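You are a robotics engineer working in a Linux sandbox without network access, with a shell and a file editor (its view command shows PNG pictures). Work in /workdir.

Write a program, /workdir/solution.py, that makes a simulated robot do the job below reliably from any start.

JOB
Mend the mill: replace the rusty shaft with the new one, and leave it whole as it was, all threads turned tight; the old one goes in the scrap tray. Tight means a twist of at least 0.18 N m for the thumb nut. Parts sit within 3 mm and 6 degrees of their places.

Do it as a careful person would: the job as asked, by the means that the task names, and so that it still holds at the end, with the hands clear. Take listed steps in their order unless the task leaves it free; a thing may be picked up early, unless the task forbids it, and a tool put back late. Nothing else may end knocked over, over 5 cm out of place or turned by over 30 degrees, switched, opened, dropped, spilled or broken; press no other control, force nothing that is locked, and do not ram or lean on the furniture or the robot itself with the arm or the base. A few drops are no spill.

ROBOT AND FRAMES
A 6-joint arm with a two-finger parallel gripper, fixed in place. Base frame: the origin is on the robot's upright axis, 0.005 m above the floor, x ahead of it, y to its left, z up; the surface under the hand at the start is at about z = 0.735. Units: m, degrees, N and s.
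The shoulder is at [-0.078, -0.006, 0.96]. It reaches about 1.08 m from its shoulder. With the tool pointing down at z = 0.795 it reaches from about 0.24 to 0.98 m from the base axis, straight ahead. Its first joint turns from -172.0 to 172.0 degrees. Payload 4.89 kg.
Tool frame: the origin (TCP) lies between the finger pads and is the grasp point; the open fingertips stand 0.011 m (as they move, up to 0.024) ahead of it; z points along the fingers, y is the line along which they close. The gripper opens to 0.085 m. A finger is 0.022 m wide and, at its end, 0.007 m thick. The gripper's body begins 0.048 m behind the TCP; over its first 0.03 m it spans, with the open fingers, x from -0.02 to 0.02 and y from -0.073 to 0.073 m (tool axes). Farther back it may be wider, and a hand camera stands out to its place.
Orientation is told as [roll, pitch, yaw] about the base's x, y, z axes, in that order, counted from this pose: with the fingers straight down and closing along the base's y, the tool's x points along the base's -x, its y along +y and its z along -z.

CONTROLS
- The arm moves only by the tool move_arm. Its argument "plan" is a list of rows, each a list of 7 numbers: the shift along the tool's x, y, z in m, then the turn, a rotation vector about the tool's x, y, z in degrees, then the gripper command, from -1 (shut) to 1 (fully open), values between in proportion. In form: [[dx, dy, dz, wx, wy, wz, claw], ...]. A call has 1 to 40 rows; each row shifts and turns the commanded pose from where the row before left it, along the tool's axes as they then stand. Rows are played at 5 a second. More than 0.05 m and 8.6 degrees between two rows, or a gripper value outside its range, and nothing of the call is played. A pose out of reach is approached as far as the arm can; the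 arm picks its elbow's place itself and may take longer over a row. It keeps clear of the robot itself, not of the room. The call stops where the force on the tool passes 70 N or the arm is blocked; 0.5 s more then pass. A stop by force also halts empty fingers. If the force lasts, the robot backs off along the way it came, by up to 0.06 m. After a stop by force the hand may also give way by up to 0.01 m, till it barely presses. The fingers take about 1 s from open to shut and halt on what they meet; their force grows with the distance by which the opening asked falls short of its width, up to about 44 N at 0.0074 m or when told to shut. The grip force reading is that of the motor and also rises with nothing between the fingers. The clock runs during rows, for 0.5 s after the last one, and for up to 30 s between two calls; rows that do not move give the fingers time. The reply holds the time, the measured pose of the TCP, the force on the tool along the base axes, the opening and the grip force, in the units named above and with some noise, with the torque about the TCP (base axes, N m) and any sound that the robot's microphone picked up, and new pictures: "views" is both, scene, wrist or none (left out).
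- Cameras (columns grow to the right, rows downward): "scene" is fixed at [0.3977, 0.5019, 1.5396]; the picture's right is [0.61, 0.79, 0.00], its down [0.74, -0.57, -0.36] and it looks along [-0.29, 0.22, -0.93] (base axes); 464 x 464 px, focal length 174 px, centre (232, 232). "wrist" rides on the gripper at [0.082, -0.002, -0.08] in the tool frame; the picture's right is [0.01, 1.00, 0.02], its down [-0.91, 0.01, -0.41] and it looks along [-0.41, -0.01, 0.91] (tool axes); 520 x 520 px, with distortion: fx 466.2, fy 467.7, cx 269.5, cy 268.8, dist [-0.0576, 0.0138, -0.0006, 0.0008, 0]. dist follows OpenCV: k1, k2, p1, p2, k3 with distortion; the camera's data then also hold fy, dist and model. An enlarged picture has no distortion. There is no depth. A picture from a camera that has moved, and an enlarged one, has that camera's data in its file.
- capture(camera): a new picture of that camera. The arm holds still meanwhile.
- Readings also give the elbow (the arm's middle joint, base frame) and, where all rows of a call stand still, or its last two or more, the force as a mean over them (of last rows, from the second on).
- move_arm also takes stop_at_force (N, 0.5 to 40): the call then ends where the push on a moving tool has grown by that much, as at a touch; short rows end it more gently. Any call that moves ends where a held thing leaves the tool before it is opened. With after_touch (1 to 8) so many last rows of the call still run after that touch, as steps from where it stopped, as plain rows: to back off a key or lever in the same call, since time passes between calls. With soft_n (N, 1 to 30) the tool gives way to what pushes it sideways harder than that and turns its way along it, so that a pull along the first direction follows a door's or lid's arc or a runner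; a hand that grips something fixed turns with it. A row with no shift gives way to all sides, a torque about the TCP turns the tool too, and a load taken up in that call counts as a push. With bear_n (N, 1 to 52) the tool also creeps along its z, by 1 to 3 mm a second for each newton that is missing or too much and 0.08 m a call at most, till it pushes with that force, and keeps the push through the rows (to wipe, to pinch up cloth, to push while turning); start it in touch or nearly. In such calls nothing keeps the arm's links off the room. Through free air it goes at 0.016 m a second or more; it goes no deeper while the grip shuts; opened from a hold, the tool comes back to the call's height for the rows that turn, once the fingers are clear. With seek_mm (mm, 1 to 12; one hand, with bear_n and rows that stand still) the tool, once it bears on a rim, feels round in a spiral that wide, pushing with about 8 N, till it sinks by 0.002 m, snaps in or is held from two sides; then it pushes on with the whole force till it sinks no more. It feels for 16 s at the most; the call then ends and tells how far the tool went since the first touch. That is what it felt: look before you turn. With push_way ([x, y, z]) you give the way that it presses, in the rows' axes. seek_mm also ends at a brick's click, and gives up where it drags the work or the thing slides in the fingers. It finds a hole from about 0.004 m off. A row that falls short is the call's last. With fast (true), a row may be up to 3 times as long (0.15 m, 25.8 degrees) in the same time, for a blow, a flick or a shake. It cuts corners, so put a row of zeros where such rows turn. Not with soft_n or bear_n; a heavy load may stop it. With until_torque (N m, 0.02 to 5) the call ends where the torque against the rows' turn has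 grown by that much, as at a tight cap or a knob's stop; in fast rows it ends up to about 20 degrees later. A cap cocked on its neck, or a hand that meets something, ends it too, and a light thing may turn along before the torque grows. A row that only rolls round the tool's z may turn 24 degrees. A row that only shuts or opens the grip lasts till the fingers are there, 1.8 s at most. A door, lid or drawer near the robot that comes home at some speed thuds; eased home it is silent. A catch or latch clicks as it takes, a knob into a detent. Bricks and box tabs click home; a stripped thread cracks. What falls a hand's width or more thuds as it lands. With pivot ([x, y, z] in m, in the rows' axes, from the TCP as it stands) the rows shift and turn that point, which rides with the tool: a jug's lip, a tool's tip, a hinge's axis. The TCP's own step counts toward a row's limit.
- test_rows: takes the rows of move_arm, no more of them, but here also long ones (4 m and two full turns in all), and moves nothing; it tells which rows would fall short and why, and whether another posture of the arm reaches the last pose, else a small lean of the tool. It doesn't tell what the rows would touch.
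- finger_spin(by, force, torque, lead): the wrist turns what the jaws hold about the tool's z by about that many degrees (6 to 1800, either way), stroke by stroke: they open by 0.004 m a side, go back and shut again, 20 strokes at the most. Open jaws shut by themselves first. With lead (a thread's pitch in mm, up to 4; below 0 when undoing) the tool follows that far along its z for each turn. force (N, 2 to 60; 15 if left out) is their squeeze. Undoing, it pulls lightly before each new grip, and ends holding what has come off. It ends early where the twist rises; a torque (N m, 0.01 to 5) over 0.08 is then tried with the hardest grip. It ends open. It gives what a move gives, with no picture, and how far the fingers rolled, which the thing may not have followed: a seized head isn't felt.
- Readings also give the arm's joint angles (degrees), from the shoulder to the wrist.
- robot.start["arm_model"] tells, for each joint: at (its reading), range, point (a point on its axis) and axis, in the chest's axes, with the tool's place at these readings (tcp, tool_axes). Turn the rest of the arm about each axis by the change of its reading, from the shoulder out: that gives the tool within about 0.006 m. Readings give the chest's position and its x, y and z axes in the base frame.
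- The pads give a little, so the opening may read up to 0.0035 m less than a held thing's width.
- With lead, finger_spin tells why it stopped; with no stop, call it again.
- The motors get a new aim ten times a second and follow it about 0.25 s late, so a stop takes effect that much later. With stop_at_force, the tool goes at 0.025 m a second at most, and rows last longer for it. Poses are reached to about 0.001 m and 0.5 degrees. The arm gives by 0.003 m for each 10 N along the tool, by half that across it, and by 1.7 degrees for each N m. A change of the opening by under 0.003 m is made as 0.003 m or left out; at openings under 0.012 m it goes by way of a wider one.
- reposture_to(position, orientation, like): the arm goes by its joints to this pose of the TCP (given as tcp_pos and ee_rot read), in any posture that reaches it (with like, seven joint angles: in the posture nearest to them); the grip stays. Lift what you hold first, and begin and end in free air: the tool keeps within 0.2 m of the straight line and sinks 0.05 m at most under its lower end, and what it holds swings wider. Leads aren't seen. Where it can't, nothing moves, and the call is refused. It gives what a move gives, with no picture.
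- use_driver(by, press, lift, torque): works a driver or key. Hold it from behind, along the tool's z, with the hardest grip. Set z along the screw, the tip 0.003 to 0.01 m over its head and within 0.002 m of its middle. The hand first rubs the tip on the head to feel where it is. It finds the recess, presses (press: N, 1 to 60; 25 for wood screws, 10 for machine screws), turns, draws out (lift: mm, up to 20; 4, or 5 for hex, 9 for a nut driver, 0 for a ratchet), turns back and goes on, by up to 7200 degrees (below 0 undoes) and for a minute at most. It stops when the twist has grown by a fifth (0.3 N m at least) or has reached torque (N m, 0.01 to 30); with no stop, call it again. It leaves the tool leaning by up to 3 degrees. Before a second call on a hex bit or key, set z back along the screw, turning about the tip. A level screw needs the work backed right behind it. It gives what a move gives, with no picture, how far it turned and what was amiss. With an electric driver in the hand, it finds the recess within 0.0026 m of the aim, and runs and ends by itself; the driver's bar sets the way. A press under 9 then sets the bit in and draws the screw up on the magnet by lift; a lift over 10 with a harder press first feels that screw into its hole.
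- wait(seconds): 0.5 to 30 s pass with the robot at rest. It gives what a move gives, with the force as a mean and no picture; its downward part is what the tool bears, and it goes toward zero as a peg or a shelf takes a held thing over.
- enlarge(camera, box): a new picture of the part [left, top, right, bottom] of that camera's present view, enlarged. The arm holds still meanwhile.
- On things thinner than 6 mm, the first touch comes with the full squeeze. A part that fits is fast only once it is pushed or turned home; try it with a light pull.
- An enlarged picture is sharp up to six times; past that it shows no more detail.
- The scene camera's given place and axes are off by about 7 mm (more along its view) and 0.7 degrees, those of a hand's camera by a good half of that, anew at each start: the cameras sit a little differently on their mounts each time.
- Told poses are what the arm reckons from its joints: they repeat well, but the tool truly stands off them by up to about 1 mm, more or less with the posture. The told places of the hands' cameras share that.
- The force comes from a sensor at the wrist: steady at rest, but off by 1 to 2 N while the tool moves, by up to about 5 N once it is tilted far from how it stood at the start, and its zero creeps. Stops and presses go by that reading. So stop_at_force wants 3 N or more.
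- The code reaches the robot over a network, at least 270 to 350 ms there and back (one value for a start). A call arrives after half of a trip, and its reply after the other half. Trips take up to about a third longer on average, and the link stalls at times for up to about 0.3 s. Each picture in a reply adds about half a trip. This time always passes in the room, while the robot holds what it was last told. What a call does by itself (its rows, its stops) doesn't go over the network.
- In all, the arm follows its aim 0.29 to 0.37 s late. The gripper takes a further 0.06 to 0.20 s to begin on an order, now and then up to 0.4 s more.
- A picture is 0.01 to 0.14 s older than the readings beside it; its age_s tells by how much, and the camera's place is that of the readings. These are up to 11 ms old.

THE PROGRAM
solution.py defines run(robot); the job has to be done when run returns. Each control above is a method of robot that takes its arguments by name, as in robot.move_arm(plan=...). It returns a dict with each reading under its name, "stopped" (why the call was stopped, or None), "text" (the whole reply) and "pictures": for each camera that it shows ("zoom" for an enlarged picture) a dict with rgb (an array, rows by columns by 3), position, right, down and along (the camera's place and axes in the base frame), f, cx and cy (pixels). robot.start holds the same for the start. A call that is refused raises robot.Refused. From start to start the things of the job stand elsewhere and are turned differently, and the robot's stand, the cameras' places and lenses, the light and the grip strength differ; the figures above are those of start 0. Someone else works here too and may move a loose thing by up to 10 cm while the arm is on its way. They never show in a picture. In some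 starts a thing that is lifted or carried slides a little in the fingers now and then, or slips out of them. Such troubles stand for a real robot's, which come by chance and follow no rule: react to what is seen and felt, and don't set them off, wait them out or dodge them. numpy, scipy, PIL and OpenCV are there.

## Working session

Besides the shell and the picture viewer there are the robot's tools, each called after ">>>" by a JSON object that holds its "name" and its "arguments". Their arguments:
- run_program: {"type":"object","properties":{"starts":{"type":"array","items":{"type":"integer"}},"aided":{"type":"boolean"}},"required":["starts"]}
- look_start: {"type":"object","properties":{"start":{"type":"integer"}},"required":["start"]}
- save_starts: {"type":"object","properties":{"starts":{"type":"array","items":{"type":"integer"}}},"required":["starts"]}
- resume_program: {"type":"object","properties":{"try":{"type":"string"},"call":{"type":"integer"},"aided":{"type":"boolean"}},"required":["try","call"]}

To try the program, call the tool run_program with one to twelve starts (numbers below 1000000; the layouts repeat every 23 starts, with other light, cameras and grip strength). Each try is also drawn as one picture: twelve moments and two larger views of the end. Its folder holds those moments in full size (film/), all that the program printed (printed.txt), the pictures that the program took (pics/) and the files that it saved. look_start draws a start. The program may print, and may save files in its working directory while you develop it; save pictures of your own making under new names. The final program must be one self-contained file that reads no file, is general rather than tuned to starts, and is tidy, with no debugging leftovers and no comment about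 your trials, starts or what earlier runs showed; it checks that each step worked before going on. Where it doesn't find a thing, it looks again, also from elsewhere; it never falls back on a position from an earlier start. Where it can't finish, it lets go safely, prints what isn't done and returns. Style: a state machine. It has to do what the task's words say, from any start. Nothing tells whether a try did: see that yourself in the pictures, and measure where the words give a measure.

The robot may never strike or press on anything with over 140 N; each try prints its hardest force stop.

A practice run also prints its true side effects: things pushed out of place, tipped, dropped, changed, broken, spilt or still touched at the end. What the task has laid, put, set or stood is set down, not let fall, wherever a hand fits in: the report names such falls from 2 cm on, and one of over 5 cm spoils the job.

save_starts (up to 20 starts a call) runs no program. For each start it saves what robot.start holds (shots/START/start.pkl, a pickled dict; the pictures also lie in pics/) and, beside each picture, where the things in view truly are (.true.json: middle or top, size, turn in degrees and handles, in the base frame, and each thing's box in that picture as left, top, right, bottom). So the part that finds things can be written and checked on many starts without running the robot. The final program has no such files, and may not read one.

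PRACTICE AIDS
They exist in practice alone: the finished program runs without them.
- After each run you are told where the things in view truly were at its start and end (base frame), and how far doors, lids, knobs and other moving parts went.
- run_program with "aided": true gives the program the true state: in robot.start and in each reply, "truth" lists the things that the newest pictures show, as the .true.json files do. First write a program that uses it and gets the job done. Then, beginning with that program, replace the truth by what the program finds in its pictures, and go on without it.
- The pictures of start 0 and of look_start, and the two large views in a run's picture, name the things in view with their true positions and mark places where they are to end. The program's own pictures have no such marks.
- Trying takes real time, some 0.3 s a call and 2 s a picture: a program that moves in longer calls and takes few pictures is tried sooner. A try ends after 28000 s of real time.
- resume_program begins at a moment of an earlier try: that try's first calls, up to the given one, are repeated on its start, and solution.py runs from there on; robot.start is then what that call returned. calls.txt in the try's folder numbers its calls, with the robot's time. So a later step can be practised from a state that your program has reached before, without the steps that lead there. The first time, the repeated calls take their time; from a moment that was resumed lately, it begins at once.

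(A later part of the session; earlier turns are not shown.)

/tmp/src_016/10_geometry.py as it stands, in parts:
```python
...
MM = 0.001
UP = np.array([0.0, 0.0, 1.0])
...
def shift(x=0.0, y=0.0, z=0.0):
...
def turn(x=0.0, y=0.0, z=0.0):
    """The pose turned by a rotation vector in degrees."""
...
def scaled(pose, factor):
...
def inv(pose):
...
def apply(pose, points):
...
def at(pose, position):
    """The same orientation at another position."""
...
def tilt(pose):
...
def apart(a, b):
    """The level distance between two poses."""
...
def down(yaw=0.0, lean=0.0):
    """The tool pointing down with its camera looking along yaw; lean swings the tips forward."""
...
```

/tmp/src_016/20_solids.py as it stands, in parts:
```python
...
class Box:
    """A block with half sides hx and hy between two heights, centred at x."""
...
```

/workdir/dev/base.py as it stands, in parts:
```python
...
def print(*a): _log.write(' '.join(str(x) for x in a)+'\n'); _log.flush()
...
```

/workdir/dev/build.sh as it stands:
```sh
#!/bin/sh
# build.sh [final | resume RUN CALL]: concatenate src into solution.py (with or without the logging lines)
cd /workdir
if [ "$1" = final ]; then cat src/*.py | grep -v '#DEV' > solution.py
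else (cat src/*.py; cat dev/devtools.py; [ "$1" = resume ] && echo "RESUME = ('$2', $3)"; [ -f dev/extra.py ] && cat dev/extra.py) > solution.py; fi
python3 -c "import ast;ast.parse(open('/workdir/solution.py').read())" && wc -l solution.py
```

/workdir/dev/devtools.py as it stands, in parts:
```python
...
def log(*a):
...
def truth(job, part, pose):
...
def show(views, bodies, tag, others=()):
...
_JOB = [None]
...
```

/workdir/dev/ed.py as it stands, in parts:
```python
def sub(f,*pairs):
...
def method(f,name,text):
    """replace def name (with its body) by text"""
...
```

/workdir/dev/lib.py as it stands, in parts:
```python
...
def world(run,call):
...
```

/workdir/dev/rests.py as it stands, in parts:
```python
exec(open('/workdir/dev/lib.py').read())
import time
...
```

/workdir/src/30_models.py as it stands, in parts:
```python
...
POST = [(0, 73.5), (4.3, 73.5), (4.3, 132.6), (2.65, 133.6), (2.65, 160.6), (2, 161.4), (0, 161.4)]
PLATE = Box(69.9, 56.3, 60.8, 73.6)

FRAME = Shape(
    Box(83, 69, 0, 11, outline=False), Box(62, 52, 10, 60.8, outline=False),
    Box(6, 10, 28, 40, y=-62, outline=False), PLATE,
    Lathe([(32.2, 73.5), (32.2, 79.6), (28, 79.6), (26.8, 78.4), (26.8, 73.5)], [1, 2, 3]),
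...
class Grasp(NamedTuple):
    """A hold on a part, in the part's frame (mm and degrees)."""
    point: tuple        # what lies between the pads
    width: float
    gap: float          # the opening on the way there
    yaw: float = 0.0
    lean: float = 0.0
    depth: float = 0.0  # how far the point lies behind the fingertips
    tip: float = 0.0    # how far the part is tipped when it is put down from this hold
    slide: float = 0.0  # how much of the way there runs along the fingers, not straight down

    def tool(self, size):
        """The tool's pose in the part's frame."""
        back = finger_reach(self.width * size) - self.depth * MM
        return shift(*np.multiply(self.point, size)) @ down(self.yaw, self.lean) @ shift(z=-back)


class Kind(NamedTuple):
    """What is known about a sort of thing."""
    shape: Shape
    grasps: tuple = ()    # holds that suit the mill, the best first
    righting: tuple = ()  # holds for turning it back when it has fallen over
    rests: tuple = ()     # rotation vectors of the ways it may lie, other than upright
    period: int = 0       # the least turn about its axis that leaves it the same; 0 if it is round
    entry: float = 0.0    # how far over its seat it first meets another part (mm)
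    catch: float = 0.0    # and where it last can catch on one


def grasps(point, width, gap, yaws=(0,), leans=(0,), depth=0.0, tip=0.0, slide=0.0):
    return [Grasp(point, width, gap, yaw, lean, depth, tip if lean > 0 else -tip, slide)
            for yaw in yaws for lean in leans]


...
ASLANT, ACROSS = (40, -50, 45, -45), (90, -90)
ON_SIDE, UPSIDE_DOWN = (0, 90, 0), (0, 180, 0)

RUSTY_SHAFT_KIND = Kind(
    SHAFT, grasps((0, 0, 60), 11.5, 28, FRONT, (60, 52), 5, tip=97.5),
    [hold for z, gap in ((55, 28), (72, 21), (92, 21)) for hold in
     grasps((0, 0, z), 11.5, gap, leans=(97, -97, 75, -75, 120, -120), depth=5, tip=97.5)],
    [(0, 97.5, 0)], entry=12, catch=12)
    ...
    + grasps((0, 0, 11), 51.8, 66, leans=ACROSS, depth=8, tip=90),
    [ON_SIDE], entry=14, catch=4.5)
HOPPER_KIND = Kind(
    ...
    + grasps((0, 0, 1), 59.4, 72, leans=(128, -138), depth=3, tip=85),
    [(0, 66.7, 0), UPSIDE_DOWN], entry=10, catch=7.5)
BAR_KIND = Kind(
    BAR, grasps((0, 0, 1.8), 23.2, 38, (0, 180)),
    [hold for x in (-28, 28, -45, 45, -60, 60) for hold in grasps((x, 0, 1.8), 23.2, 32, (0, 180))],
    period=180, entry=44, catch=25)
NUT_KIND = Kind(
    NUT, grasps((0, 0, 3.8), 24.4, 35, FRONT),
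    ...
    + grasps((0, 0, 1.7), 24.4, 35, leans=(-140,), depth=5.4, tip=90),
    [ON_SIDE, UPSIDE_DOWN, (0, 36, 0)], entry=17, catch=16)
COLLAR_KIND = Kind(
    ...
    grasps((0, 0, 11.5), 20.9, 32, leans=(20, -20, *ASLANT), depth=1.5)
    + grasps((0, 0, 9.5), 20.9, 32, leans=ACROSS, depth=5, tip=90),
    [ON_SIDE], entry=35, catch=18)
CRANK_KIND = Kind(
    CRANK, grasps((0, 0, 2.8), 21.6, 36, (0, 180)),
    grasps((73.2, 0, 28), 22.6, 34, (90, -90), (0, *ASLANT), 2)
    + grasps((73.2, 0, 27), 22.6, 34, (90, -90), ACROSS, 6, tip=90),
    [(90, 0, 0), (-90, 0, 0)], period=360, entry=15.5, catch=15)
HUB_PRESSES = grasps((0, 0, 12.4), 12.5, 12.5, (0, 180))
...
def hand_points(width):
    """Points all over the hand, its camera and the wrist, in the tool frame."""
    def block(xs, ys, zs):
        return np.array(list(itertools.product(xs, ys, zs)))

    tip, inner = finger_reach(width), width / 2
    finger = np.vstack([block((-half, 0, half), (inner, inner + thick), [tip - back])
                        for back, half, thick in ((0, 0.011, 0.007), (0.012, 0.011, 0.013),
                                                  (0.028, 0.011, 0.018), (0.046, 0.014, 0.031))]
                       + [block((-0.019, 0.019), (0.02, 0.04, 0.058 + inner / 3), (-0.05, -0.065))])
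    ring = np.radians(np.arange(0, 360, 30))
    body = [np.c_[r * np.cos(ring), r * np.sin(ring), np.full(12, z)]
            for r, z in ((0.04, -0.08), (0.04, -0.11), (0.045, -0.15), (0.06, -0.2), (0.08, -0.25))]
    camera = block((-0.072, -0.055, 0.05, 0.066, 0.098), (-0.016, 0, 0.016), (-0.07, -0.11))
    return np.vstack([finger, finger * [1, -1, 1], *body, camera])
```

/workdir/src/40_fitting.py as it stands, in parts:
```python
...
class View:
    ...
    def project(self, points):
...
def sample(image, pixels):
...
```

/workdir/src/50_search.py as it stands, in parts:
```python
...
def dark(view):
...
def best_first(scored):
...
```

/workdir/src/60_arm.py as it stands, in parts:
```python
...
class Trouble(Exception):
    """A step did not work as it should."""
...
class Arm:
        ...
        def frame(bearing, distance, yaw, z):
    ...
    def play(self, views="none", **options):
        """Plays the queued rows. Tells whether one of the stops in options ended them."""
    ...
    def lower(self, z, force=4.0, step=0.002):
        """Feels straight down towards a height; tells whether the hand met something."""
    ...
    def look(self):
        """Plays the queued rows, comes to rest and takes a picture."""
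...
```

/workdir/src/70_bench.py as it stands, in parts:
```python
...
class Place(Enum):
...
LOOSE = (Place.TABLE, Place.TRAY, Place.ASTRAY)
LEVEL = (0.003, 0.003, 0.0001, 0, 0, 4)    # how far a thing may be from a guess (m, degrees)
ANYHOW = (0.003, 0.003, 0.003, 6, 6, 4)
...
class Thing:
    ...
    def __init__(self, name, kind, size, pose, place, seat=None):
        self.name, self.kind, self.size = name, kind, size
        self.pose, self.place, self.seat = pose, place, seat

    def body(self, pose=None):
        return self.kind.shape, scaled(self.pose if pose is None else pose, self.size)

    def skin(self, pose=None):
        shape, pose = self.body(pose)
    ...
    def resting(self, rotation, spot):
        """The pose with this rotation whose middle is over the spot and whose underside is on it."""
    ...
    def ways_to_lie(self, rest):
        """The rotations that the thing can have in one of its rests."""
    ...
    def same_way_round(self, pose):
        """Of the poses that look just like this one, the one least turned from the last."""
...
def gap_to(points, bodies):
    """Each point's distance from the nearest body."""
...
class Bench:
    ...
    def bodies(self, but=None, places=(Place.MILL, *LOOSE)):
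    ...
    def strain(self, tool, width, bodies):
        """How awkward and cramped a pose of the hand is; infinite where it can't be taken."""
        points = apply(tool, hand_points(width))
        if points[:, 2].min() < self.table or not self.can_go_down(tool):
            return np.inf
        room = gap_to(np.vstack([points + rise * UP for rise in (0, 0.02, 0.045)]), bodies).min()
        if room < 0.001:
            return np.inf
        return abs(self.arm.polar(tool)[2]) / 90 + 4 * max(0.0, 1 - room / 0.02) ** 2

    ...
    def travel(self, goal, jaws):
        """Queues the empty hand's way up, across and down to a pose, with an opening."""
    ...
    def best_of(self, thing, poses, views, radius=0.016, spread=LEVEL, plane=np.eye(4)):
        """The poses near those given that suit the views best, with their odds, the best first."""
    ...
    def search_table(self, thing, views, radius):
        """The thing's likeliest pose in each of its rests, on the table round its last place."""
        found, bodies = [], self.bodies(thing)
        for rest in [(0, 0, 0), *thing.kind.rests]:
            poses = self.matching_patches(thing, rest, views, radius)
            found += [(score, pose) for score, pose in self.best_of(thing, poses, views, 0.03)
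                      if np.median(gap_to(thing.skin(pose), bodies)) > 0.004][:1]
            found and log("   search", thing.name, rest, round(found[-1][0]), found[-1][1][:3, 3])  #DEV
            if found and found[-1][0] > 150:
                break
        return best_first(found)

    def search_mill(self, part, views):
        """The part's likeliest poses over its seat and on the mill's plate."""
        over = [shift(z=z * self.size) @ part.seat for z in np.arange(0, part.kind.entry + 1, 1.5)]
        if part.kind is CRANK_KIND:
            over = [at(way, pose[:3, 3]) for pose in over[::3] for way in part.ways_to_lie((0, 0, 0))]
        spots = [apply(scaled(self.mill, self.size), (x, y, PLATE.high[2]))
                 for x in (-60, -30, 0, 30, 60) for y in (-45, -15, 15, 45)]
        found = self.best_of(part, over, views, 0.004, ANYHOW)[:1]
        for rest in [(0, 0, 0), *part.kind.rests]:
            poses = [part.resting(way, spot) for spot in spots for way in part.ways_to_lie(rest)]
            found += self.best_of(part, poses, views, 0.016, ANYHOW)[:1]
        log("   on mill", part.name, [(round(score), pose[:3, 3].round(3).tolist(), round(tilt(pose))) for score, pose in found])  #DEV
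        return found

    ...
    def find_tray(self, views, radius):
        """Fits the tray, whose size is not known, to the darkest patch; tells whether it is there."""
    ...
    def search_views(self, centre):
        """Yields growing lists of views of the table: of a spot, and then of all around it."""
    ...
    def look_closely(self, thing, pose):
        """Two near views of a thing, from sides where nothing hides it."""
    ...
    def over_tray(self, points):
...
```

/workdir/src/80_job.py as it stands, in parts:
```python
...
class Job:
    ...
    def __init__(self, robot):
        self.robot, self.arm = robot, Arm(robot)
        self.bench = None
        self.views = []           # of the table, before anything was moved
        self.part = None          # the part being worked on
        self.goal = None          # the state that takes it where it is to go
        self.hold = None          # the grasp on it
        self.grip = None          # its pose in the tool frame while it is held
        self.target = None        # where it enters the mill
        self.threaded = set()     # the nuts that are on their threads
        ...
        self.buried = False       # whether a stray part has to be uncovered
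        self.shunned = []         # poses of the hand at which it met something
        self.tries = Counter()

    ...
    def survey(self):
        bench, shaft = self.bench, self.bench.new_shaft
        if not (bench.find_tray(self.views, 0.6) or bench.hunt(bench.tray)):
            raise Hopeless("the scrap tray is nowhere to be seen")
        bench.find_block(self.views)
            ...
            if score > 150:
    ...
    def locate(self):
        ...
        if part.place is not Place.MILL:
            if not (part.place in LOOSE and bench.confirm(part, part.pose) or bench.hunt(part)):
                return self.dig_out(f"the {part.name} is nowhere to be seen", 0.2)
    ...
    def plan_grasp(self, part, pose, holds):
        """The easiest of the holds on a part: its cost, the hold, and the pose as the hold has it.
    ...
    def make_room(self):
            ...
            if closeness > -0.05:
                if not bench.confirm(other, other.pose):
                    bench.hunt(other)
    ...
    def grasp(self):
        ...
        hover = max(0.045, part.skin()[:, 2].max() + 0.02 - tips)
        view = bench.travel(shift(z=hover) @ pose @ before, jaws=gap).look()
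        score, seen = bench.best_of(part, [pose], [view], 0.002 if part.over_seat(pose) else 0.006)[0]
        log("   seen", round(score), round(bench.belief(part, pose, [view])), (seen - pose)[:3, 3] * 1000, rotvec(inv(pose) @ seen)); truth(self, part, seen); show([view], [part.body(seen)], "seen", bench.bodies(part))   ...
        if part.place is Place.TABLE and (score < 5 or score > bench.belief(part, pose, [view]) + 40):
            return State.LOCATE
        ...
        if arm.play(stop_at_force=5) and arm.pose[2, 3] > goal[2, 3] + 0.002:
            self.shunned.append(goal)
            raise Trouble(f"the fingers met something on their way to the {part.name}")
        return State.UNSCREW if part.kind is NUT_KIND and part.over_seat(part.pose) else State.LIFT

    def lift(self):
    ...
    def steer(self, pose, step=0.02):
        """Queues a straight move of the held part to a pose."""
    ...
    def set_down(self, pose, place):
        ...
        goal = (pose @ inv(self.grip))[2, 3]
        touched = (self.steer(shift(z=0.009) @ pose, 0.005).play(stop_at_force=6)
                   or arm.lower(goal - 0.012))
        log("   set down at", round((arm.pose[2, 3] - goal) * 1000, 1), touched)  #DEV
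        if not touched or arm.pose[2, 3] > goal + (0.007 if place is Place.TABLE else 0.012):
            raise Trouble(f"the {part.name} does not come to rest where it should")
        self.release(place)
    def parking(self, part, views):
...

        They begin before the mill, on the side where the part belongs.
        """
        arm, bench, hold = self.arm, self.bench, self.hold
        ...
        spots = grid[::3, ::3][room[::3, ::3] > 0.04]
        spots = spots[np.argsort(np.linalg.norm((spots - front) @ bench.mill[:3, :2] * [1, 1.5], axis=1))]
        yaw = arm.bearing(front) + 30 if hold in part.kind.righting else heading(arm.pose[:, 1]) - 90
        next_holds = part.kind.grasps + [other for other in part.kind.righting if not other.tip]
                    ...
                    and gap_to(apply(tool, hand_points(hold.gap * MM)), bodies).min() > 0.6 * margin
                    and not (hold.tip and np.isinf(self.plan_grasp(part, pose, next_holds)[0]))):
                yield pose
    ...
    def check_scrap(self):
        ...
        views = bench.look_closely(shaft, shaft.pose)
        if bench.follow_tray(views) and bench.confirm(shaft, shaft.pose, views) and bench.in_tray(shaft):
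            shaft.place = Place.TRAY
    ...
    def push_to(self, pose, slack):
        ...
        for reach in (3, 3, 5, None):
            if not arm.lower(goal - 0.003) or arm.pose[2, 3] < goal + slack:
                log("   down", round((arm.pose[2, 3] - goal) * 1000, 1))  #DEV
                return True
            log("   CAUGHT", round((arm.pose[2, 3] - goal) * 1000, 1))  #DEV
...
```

```bash
cd /workdir && cat > /tmp/e.py <<'EOF'
import sys; sys.path.insert(0,'/workdir/dev'); sys.dont_write_bytecode=True
from ed import *
sub('30','''    slide: float = 0.0  # how much of the way there runs along the fingers, not straight down
''','''    slide: float = 0.0  # how much of the way there runs along the fingers, not straight down
    roll: float = 0.0   # 90 for a hold by the top and bottom faces
''',
'''        return shift(*np.multiply(self.point, size)) @ down(self.yaw, self.lean) @ shift(z=-back)
''','''        fingers = down(self.yaw, self.lean) @ turn(z=self.roll) @ shift(z=-back)
        return shift(*np.multiply(self.point, size)) @ fingers
''',
'''def grasps(point, width, gap, yaws=(0,), leans=(0,), depth=0.0, tip=0.0, slide=0.0):
    return [Grasp(point, width, gap, yaw, lean, depth, tip if lean > 0 else -tip, slide)
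''','''def grasps(point, width, gap, yaws=(0,), leans=(0,), depth=0.0, tip=0.0, **more):
    return [Grasp(point, width, gap, yaw, lean, depth, tip if lean > 0 else -tip, **more)
''',
'''    catch: float = 0.0    # and where it last can catch on one
''','''    catch: float = 0.0    # and where it last can catch on one
    sure: float = 50.0    # the odds from two near views that leave no doubt of it
''',
'''    [hold for x in (-28, 28, -45, 45, -60, 60) for hold in grasps((x, 0, 1.8), 23.2, 32, (0, 180))],
    period=180, entry=44, catch=25)''',
'''    [hold for x in (-28, 28, -45, 45, -60, 60) for hold in grasps((x, 0, 1.8), 23.2, 32, (0, 180))]
    + grasps((0, 0, 4.3), 8.3, 17, ACROSS, ACROSS, -2, tip=48, roll=90),
    [(90, 0, 0)], period=180, entry=44, catch=25, sure=130)''',
'''[ON_SIDE], entry=14, catch=4.5)''','''[ON_SIDE], entry=14, catch=4.5, sure=115)''',
'''entry=10, catch=7.5)''','''entry=10, catch=7.5, sure=200)''',
'''entry=17, catch=16)''','''entry=17, catch=16, sure=110)''',
'''    + grasps((0, 0, 9.5), 20.9, 32, leans=ACROSS, depth=5, tip=90),
    [ON_SIDE], entry=35, catch=18)''','''    + grasps((0, 0, 9.5), 20.9, 32, leans=ACROSS, depth=7, tip=90)
    + [hold for y in (0, 7, -7) for hold in grasps((0, y, 9.5), 18.7, 29, (0,), ACROSS, 5, 90, roll=90)],
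    [ON_SIDE], entry=35, catch=18, sure=95)''',
'''entry=15.5, catch=15)''','''entry=15.5, catch=15, sure=90)''',
'''                       + [block((-0.019, 0.019), (0.02, 0.04, 0.058 + inner / 3), (-0.05, -0.065))])''',
'''                       + [block(np.linspace(-0.019, 0.019, 5), (0.02, 0.04, 0.058 + inner / 3),
                                (-0.05, -0.06, -0.07))])''')
sub('70','''points + rise * UP for rise in (0, 0.02, 0.045)]''','''points + rise * MM * UP for rise in range(0, 50, 8)]''')
method('70','search_mill','''
    def search_on(self, thing, views, frame, spots, rests):
        """The thing's likeliest pose in each of the rests, on spots that are given in a frame."""
        found = []
        for rest in rests:
            poses = [thing.resting(way, spot) for spot in apply(frame, list(spots))
                     for way in thing.ways_to_lie(rest)]
            found += self.best_of(thing, poses, views, 0.016, ANYHOW)[:1]
        log("   on", thing.name, [(round(score), apply(inv(frame), pose[:3, 3]).round().tolist(), round(tilt(pose))) for score, pose in found])  #DEV
        return found

    def search_mill(self, part):
        """Yields the part's likeliest poses over its seat, and then on each of the mill's ledges."""
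        views = [self.view(self.mill[:3, 3] + 0.1 * UP, 0.28, swing, 10) for swing in (80, 0, -80)]
        over = [shift(z=z * self.size) @ part.seat for z in np.arange(0, part.kind.entry + 1, 1.5)]
        if part.kind is CRANK_KIND:
            over = [at(way, pose[:3, 3]) for pose in over[::3] for way in part.ways_to_lie(UPRIGHT)]
        yield self.best_of(part, over, views, 0.004, ANYHOW)[:1]
        ledges = [(other.skin()[:, 2].max() - self.table) / self.size
                  for other in self.parts[1:4] if other.place is Place.MILL]
        for z in [*ledges[::-1], PLATE.high[2], FOOT.high[2]]:
            spots = list(itertools.product((-60, -30, 0, 30, 60), (-50, -25, 0, 25, 50), [z]))
            yield self.search_on(part, views, scaled(self.mill, self.size), spots, part.rests)

    def search_tray(self, shaft):
        """The shaft's likeliest poses in the tray and on its rim."""
        views = self.look_closely(self.tray, self.tray.pose)
        spots = list(itertools.product(range(-90, 91, 30), range(-60, 61, 30), [3]))
        return self.search_on(shaft, views, self.tray.body()[1], spots, [(0, y, 0) for y in (97.5, 74, 120)])
''')
method('70','confirm','''
    def looks_dark(self, thing, pose, views):
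        points = (thing.skin(pose) * 0.7 + thing.middle(pose) * 0.3)[None]
        return max(np.median(sample(dark(view), view.project(points))) for view in views) > 0.3

    def examine(self, thing, pose, views):
        """The odds that near views show the thing at about that pose, and how it lies."""
        middle = thing.middle(pose)
        spot = np.append(middle[:2], thing.skin(pose)[:, 2].min())
        floor = self.table + 0.003 * self.over_tray([middle])
        if spot[2] < floor + 0.008:
            pose, spot[2] = shift(z=floor - spot[2]) @ pose, floor
        score, pose = self.best_of(thing, [pose], views, 0.01)[0]
        if thing.place is not Place.TABLE:
            others = [thing.resting(way, spot) for rest in thing.rests for way in thing.ways_to_lie(rest)]
            for poses, spread in ((others, LEVEL), ([pose], ANYHOW), (others, ANYHOW)):
                better, other = self.best_of(thing, poses, views, 0.01, spread)[0]
                if better > score + 8 + 0.15 * abs(score):
                    score, pose = better, other
        log("   confirm", thing.name, round(score), pose[:3, 3], round(tilt(pose)), "dark", self.looks_dark(thing, pose, views)); truth(_JOB[0], thing, pose); show(views, [thing.body(pose)], "confirm", self.bodies(thing))  #DEV
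        if thing.kind.dark not in (None, self.looks_dark(thing, pose, views)):
            score /= 3
        return score, pose

    def note(self, thing, pose):
        standing = tilt(pose) < 5 and pose[2, 3] < self.table + 0.002
        thing.pose, thing.place = thing.same_way_round(pose), Place.TABLE if standing else Place.ASTRAY

    def confirm(self, thing, views=None):
        """Looks closely at where a thing was; if it is there, notes how it lies."""
        score, pose = self.examine(thing, thing.pose, views or self.look_closely(thing, thing.pose))
        if score > thing.kind.sure:
            self.note(thing, pose)
        return score > thing.kind.sure
''')
method('70','hunt','''
    def leads(self, thing):
        """Yields lists of poses that a lost thing may have, with their odds, from near to far."""
        if apart(thing.pose, self.tray.pose) < 0.15 and thing.kind is RUSTY_SHAFT_KIND:
            yield self.search_tray(thing)
        for views in self.search_views(thing.middle()):
            yield self.search_table(thing, views, min(0.45, 0.08 + 0.06 * len(views)))
            if len(views) == 2 and apart(thing.pose, self.mill) < 0.25:
                yield from self.search_mill(thing)

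    def hunt(self, thing):
        """Follows up the leads to a thing until one leaves no doubt, or else takes the best."""
        thing.place, tried, seen = Place.UNKNOWN, [], []
        for score, pose in (lead for leads in self.leads(thing) for lead in best_first(leads)):
            middle = thing.middle(pose)
            if score > thing.kind.sure / 4 and all(np.linalg.norm(middle - old) > 0.012 for old in tried):
                tried.append(middle)
                seen.append(self.examine(thing, pose, self.look_closely(thing, pose)))
                if seen[-1][0] > thing.kind.sure:
                    break
        for score, pose in best_first(seen)[:1]:
            if score > thing.kind.sure / 2:
                self.note(thing, pose)
        return thing.place is not Place.UNKNOWN

    def hunt_tray(self):
        return any(self.find_tray(views, min(0.65, 0.28 + 0.06 * len(views)))
                   for views in self.search_views(self.tray.middle()))
''')
sub('70','''        self.pose, self.place, self.seat = pose, place, seat
''','''        self.pose, self.place, self.seat = pose, place, seat

    @property
    def rests(self):
        return [UPRIGHT, *self.kind.rests]
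''','''        for rest in [(0, 0, 0), *thing.kind.rests]:
            poses = self.matching''','''        for rest in thing.rests:
            poses = self.matching''')
sub('30','''ON_SIDE, UPSIDE_DOWN = (0, 90, 0), (0, 180, 0)''','''UPRIGHT, ON_SIDE, UPSIDE_DOWN = (0, 0, 0), (0, 90, 0), (0, 180, 0)''',
'''PLATE = Box(69.9, 56.3, 60.8, 73.6)
''','''FOOT = Box(83, 69, 0, 11, outline=False)
PLATE = Box(69.9, 56.3, 60.8, 73.6)
''','''    Box(83, 69, 0, 11, outline=False), Box(62, 52, 10, 60.8, outline=False),
    Box(6, 10, 28, 40, y=-62, outline=False), PLATE,''','''    FOOT, Box(62, 52, 10, 60.8, outline=False), Box(6, 10, 28, 40, y=-62, outline=False), PLATE,''',
'''leave no doubt of it
''','''leave no doubt of it
    dark: bool = None     # whether it is dark, where its outline alone could be another part's
''','sure=110)','sure=110, dark=False)','sure=95)','sure=95, dark=True)')
s=open('/workdir/src/80_job.py').read()
s=s.replace('bench.hunt(bench.tray)','bench.hunt_tray()').replace('bench.confirm(part, part.pose)','bench.confirm(part)').replace('bench.confirm(other, other.pose)','bench.confirm(other)').replace('bench.confirm(shaft, shaft.pose, views)','bench.confirm(shaft, views)')
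open('/workdir/src/80_job.py','w').write(s)
sub('80','''        view = bench.travel(shift(z=hover) @ pose @ before, jaws=gap).look()
''','''        self.shunned.append(pose @ tool)
        view = bench.travel(shift(z=hover) @ pose @ before, jaws=gap).look()
''','''        if part.place is Place.TABLE and (score < 5 or score''','''        if part.place in LOOSE and (score < 10 or score''',
'''            self.shunned.append(goal)
            raise Trouble(f"the fingers met something on their way to the {part.name}")
''','''            raise Trouble(f"the fingers met something on their way to the {part.name}")
        self.shunned.pop()
''','''# poses of the hand at which it met something''','''# poses of the hand that have not worked out''',
'''        touched = (self.steer(shift(z=0.009) @ pose, 0.005).play(stop_at_force=6)
                   or arm.lower(goal - 0.012))
''','''        slack = 0.007 + 0.005 * (self.tries[part, "set down"] + (place is Place.ASTRAY))
        touched = (self.steer(shift(z=0.009) @ pose, 0.005).play(stop_at_force=6)
                   or arm.lower(goal - slack - 0.005))
''','''goal + (0.007 if place is Place.TABLE else 0.012):
''','''goal + slack:
            self.tries[part, "set down"] += 1
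''',
'''        spots = spots[np.argsort(np.linalg.norm((spots - front) @ bench.mill[:3, :2] * [1, 1.5], axis=1))]
''','''        ways = np.linspace(centre, spots, 12)[:-1] + 0.005 * UP
        passing = gap_to(ways.reshape(-1, 3), bench.bodies(part, LOOSE)).reshape(11, -1).min(axis=0)
        spots = spots[np.argsort(np.linalg.norm((spots - front) @ bench.mill[:3, :2] * [1, 1.5], axis=1)
                                 + 0.1 * (passing < 0.05))]
''','''        They begin before the mill, on the side where the part belongs.
''','''        They begin before the mill, on the side where the part belongs; spots that lie beyond other
        parts come later.
''',
'''np.isinf(self.plan_grasp(part, pose, next_holds)[0])''','''self.plan_grasp(part, pose, next_holds)[0] > 10''')
EOF
python3 /tmp/e.py && python3 dev/rests.py 2>&1 | tail -14
```

```text
ring burr (0, 90, 0) 90/35 0/45 0/90 90/35 90/35 90/35 90/35 90/35 90/35 0/-50 90/35 90/35
hopper (0, 66.7, 0) 0/-20 0/20 0/33 0/33 0/20 0/-20 0/-20 0/-20 0/-20 0/-20 0/-20 0/-20
hopper (0, 180, 0) 0/128 0/-138 0/-138 0/128 0/128 0/128 0/128 0/128 0/128 0/128 0/128 0/128
bridge bar (90, 0, 0) 90/-90 90/-90 90/-90 90/-90 90/-90 90/-90 90/-90 -90/90 -90/90 -90/90 -90/90 -90/90
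left nut (0, 90, 0) 0/-50 0/-90 0/90 0/40 0/40 0/-50 0/-50 0/-50 0/-50 0/-50 0/-50 0/-50
left nut (0, 180, 0) 0/130 0/-140 0/-140 0/-140 0/130 0/130 0/130 0/130 0/130 0/130 0/130 0/130
left nut (0, 36, 0) 90/0 90/0 90/0 90/0 90/0 90/0 90/0 90/0 90/0 90/0 90/0 90/0
collar (0, 90, 0) 0/-50 0/-90 0/90 0/40 0/40 0/-50 0/-50 0/-50 0/-50 0/-50 0/-50 0/-50
crank (90, 0, 0) 90/-50 90/-50 90/-50 90/-50 -90/90 -90/90 -90/40 90/-50 90/-50 90/-50 90/-50 90/-50
crank (-90, 0, 0) 90/90 90/40 90/40 90/40 90/40 90/40 -90/-50 90/40 90/40 90/40 90/45 90/90
new shaft (0, 97.5, 0) 90/60 90/60 90/60 90/60 90/60 90/60 90/60 90/60 90/60 0/-97 90/60 90/60
```

```bash
cd /workdir && cat > /tmp/e.py <<'EOF'
import sys; sys.path.insert(0,'/workdir/dev'); sys.dont_write_bytecode=True
from ed import *
sub('80','and not (hold.tip and self.plan','and not (abs(hold.tip) > 60 and self.plan')
EOF
python3 /tmp/e.py; cat > /tmp/t.py <<'EOF'
exec(open('/workdir/dev/lib.py').read())
import time
for run,c in (('026_start63',73),('026_start47',52),('026_start72',679)):
    job,b,R,V=world(run,c); p=job.part; t=time.time()
    print(run,p.name,job.plan_grasp(p,p.pose,p.kind.grasps+p.kind.righting)[:2],round(time.time()-t,1))
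for run,c in (('026_start49',385),('026_start87',471)):
    job,b,R,V=world(run,c); p=job.part; t=time.time(); it=iter(range(c+3,c+6))
    b.view=lambda *a: V(next(it))
    for l in b.search_mill(p): print(round(time.time()-t))
for run,c in (('026_start53',190),('026_start78',157)):
    job,b,R,V=world(run,c); p=job.part; t=time.time()
    b.look_closely=lambda *a: [V(c+1),V(c+2)]
    sc,pose=best_first(b.search_tray(p))[0]; print(round(time.time()-t), apart(p.pose,b.tray.pose))
    print(job.plan_grasp(p,pose,p.kind.grasps+p.kind.righting)[:2])
EOF
python3 /tmp/t.py | cut -c1-220
```

```text
026_start63 collar (np.float64(34.49956244017494), Grasp(point=(0, 7, 9.5), width=18.7, gap=29, yaw=0, lean=90, depth=5, tip=90, slide=0.0, roll=90)) 0.1
026_start47 collar (np.float64(12.658204158578474), Grasp(point=(0, 0, 11.5), width=20.9, gap=32, yaw=0, lean=-50, depth=1.5, tip=-0.0, slide=0.0, roll=0.0)) 0.1Traceback (most recent call last):
  File "/tmp/t.py", line 4, in <module>
    job,b,R,V=world(run,c); p=job.part; t=time.time()
              ~~~~~^^^^^^^
  File "<string>", line 38, in world
  File "<string>", line 87, in load_checkpoint
FileNotFoundError: [Errno 2] No such file or directory: '/workdir/runs/026_start72/ck/679.pkl'
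```

```bash
cd /workdir && sed -i "s/,('026_start72',679)//; s/(('026_start63',73),('026_start47',52))/()/" /tmp/t.py && python3 /tmp/t.py | cut -c1-220
```

```text
1
   on bridge bar [(401, [4.0, -18.0, 136.0], 1), (-5, [3.0, -38.0, 146.0], 95)]
25
   on bridge bar [(-39, [14.0, 9.0, 100.0], 23), (-13, [13.0, 0.0, 112.0], 88)]
47
   on bridge bar [(-17, [22.0, 16.0, 70.0], 3), (64, [5.0, -65.0, 83.0], 100)]
66
   on bridge bar [(65, [-73.0, -2.0, 16.0], 11), (51, [33.0, -19.0, 22.0], 98)]
76
1
   on collar [(66, [-51.0, -2.0, 146.0], 12), (41, [-58.0, 6.0, 155.0], 91)]
7
   on collar [(25, [-57.0, 1.0, 135.0], 5), (9, [-66.0, 3.0, 147.0], 83)]
14
   on collar [(21, [3.0, -9.0, 97.0], 11), (-3, [25.0, 1.0, 108.0], 90)]
19
   on collar [(11, [-42.0, 28.0, 73.0], 0), (14, [-33.0, 20.0, 84.0], 87)]
24
   on collar [(162, [40.0, -62.0, 13.0], 1), (58, [46.0, -56.0, 23.0], 90)]
27
   on rusty shaft [(137, [31.0, 7.0, 29.0], 102), (-2, [25.0, -1.0, 7.0], 68), (16, [41.0, 20.0, 64.0], 116)]
69 0.14457413569744765
(np.float64(5.383946493477579), Grasp(point=(0, 0, 60), width=11.5, gap=28, yaw=90, lean=60, depth=5, tip=97.5, slide=0.0, roll=0.0))
   on rusty shaft [(58, [14.0, 5.0, 25.0], 102), (150, [14.0, 3.0, 17.0], 71), (13, [22.0, 23.0, 68.0], 124)]
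72 0.06525592459156117
(np.float64(10.58292740354525), Grasp(point=(0, 0, 60), width=11.5, gap=28, yaw=70, lean=60, depth=5, tip=97.5, slide=0.0, roll=0.0))
```

```bash
cd /workdir && sed -i 's/apart(thing.pose, self.tray.pose) < 0.15/apart(thing.pose, self.tray.pose) < 0.25/' src/70_bench.py && dev/build.sh && rm -rf runs/01[0-9]_*/pics runs/02[0-2]_*/pics runs/01[3-9]_*/ck
```

```text
2074 solution.py
```

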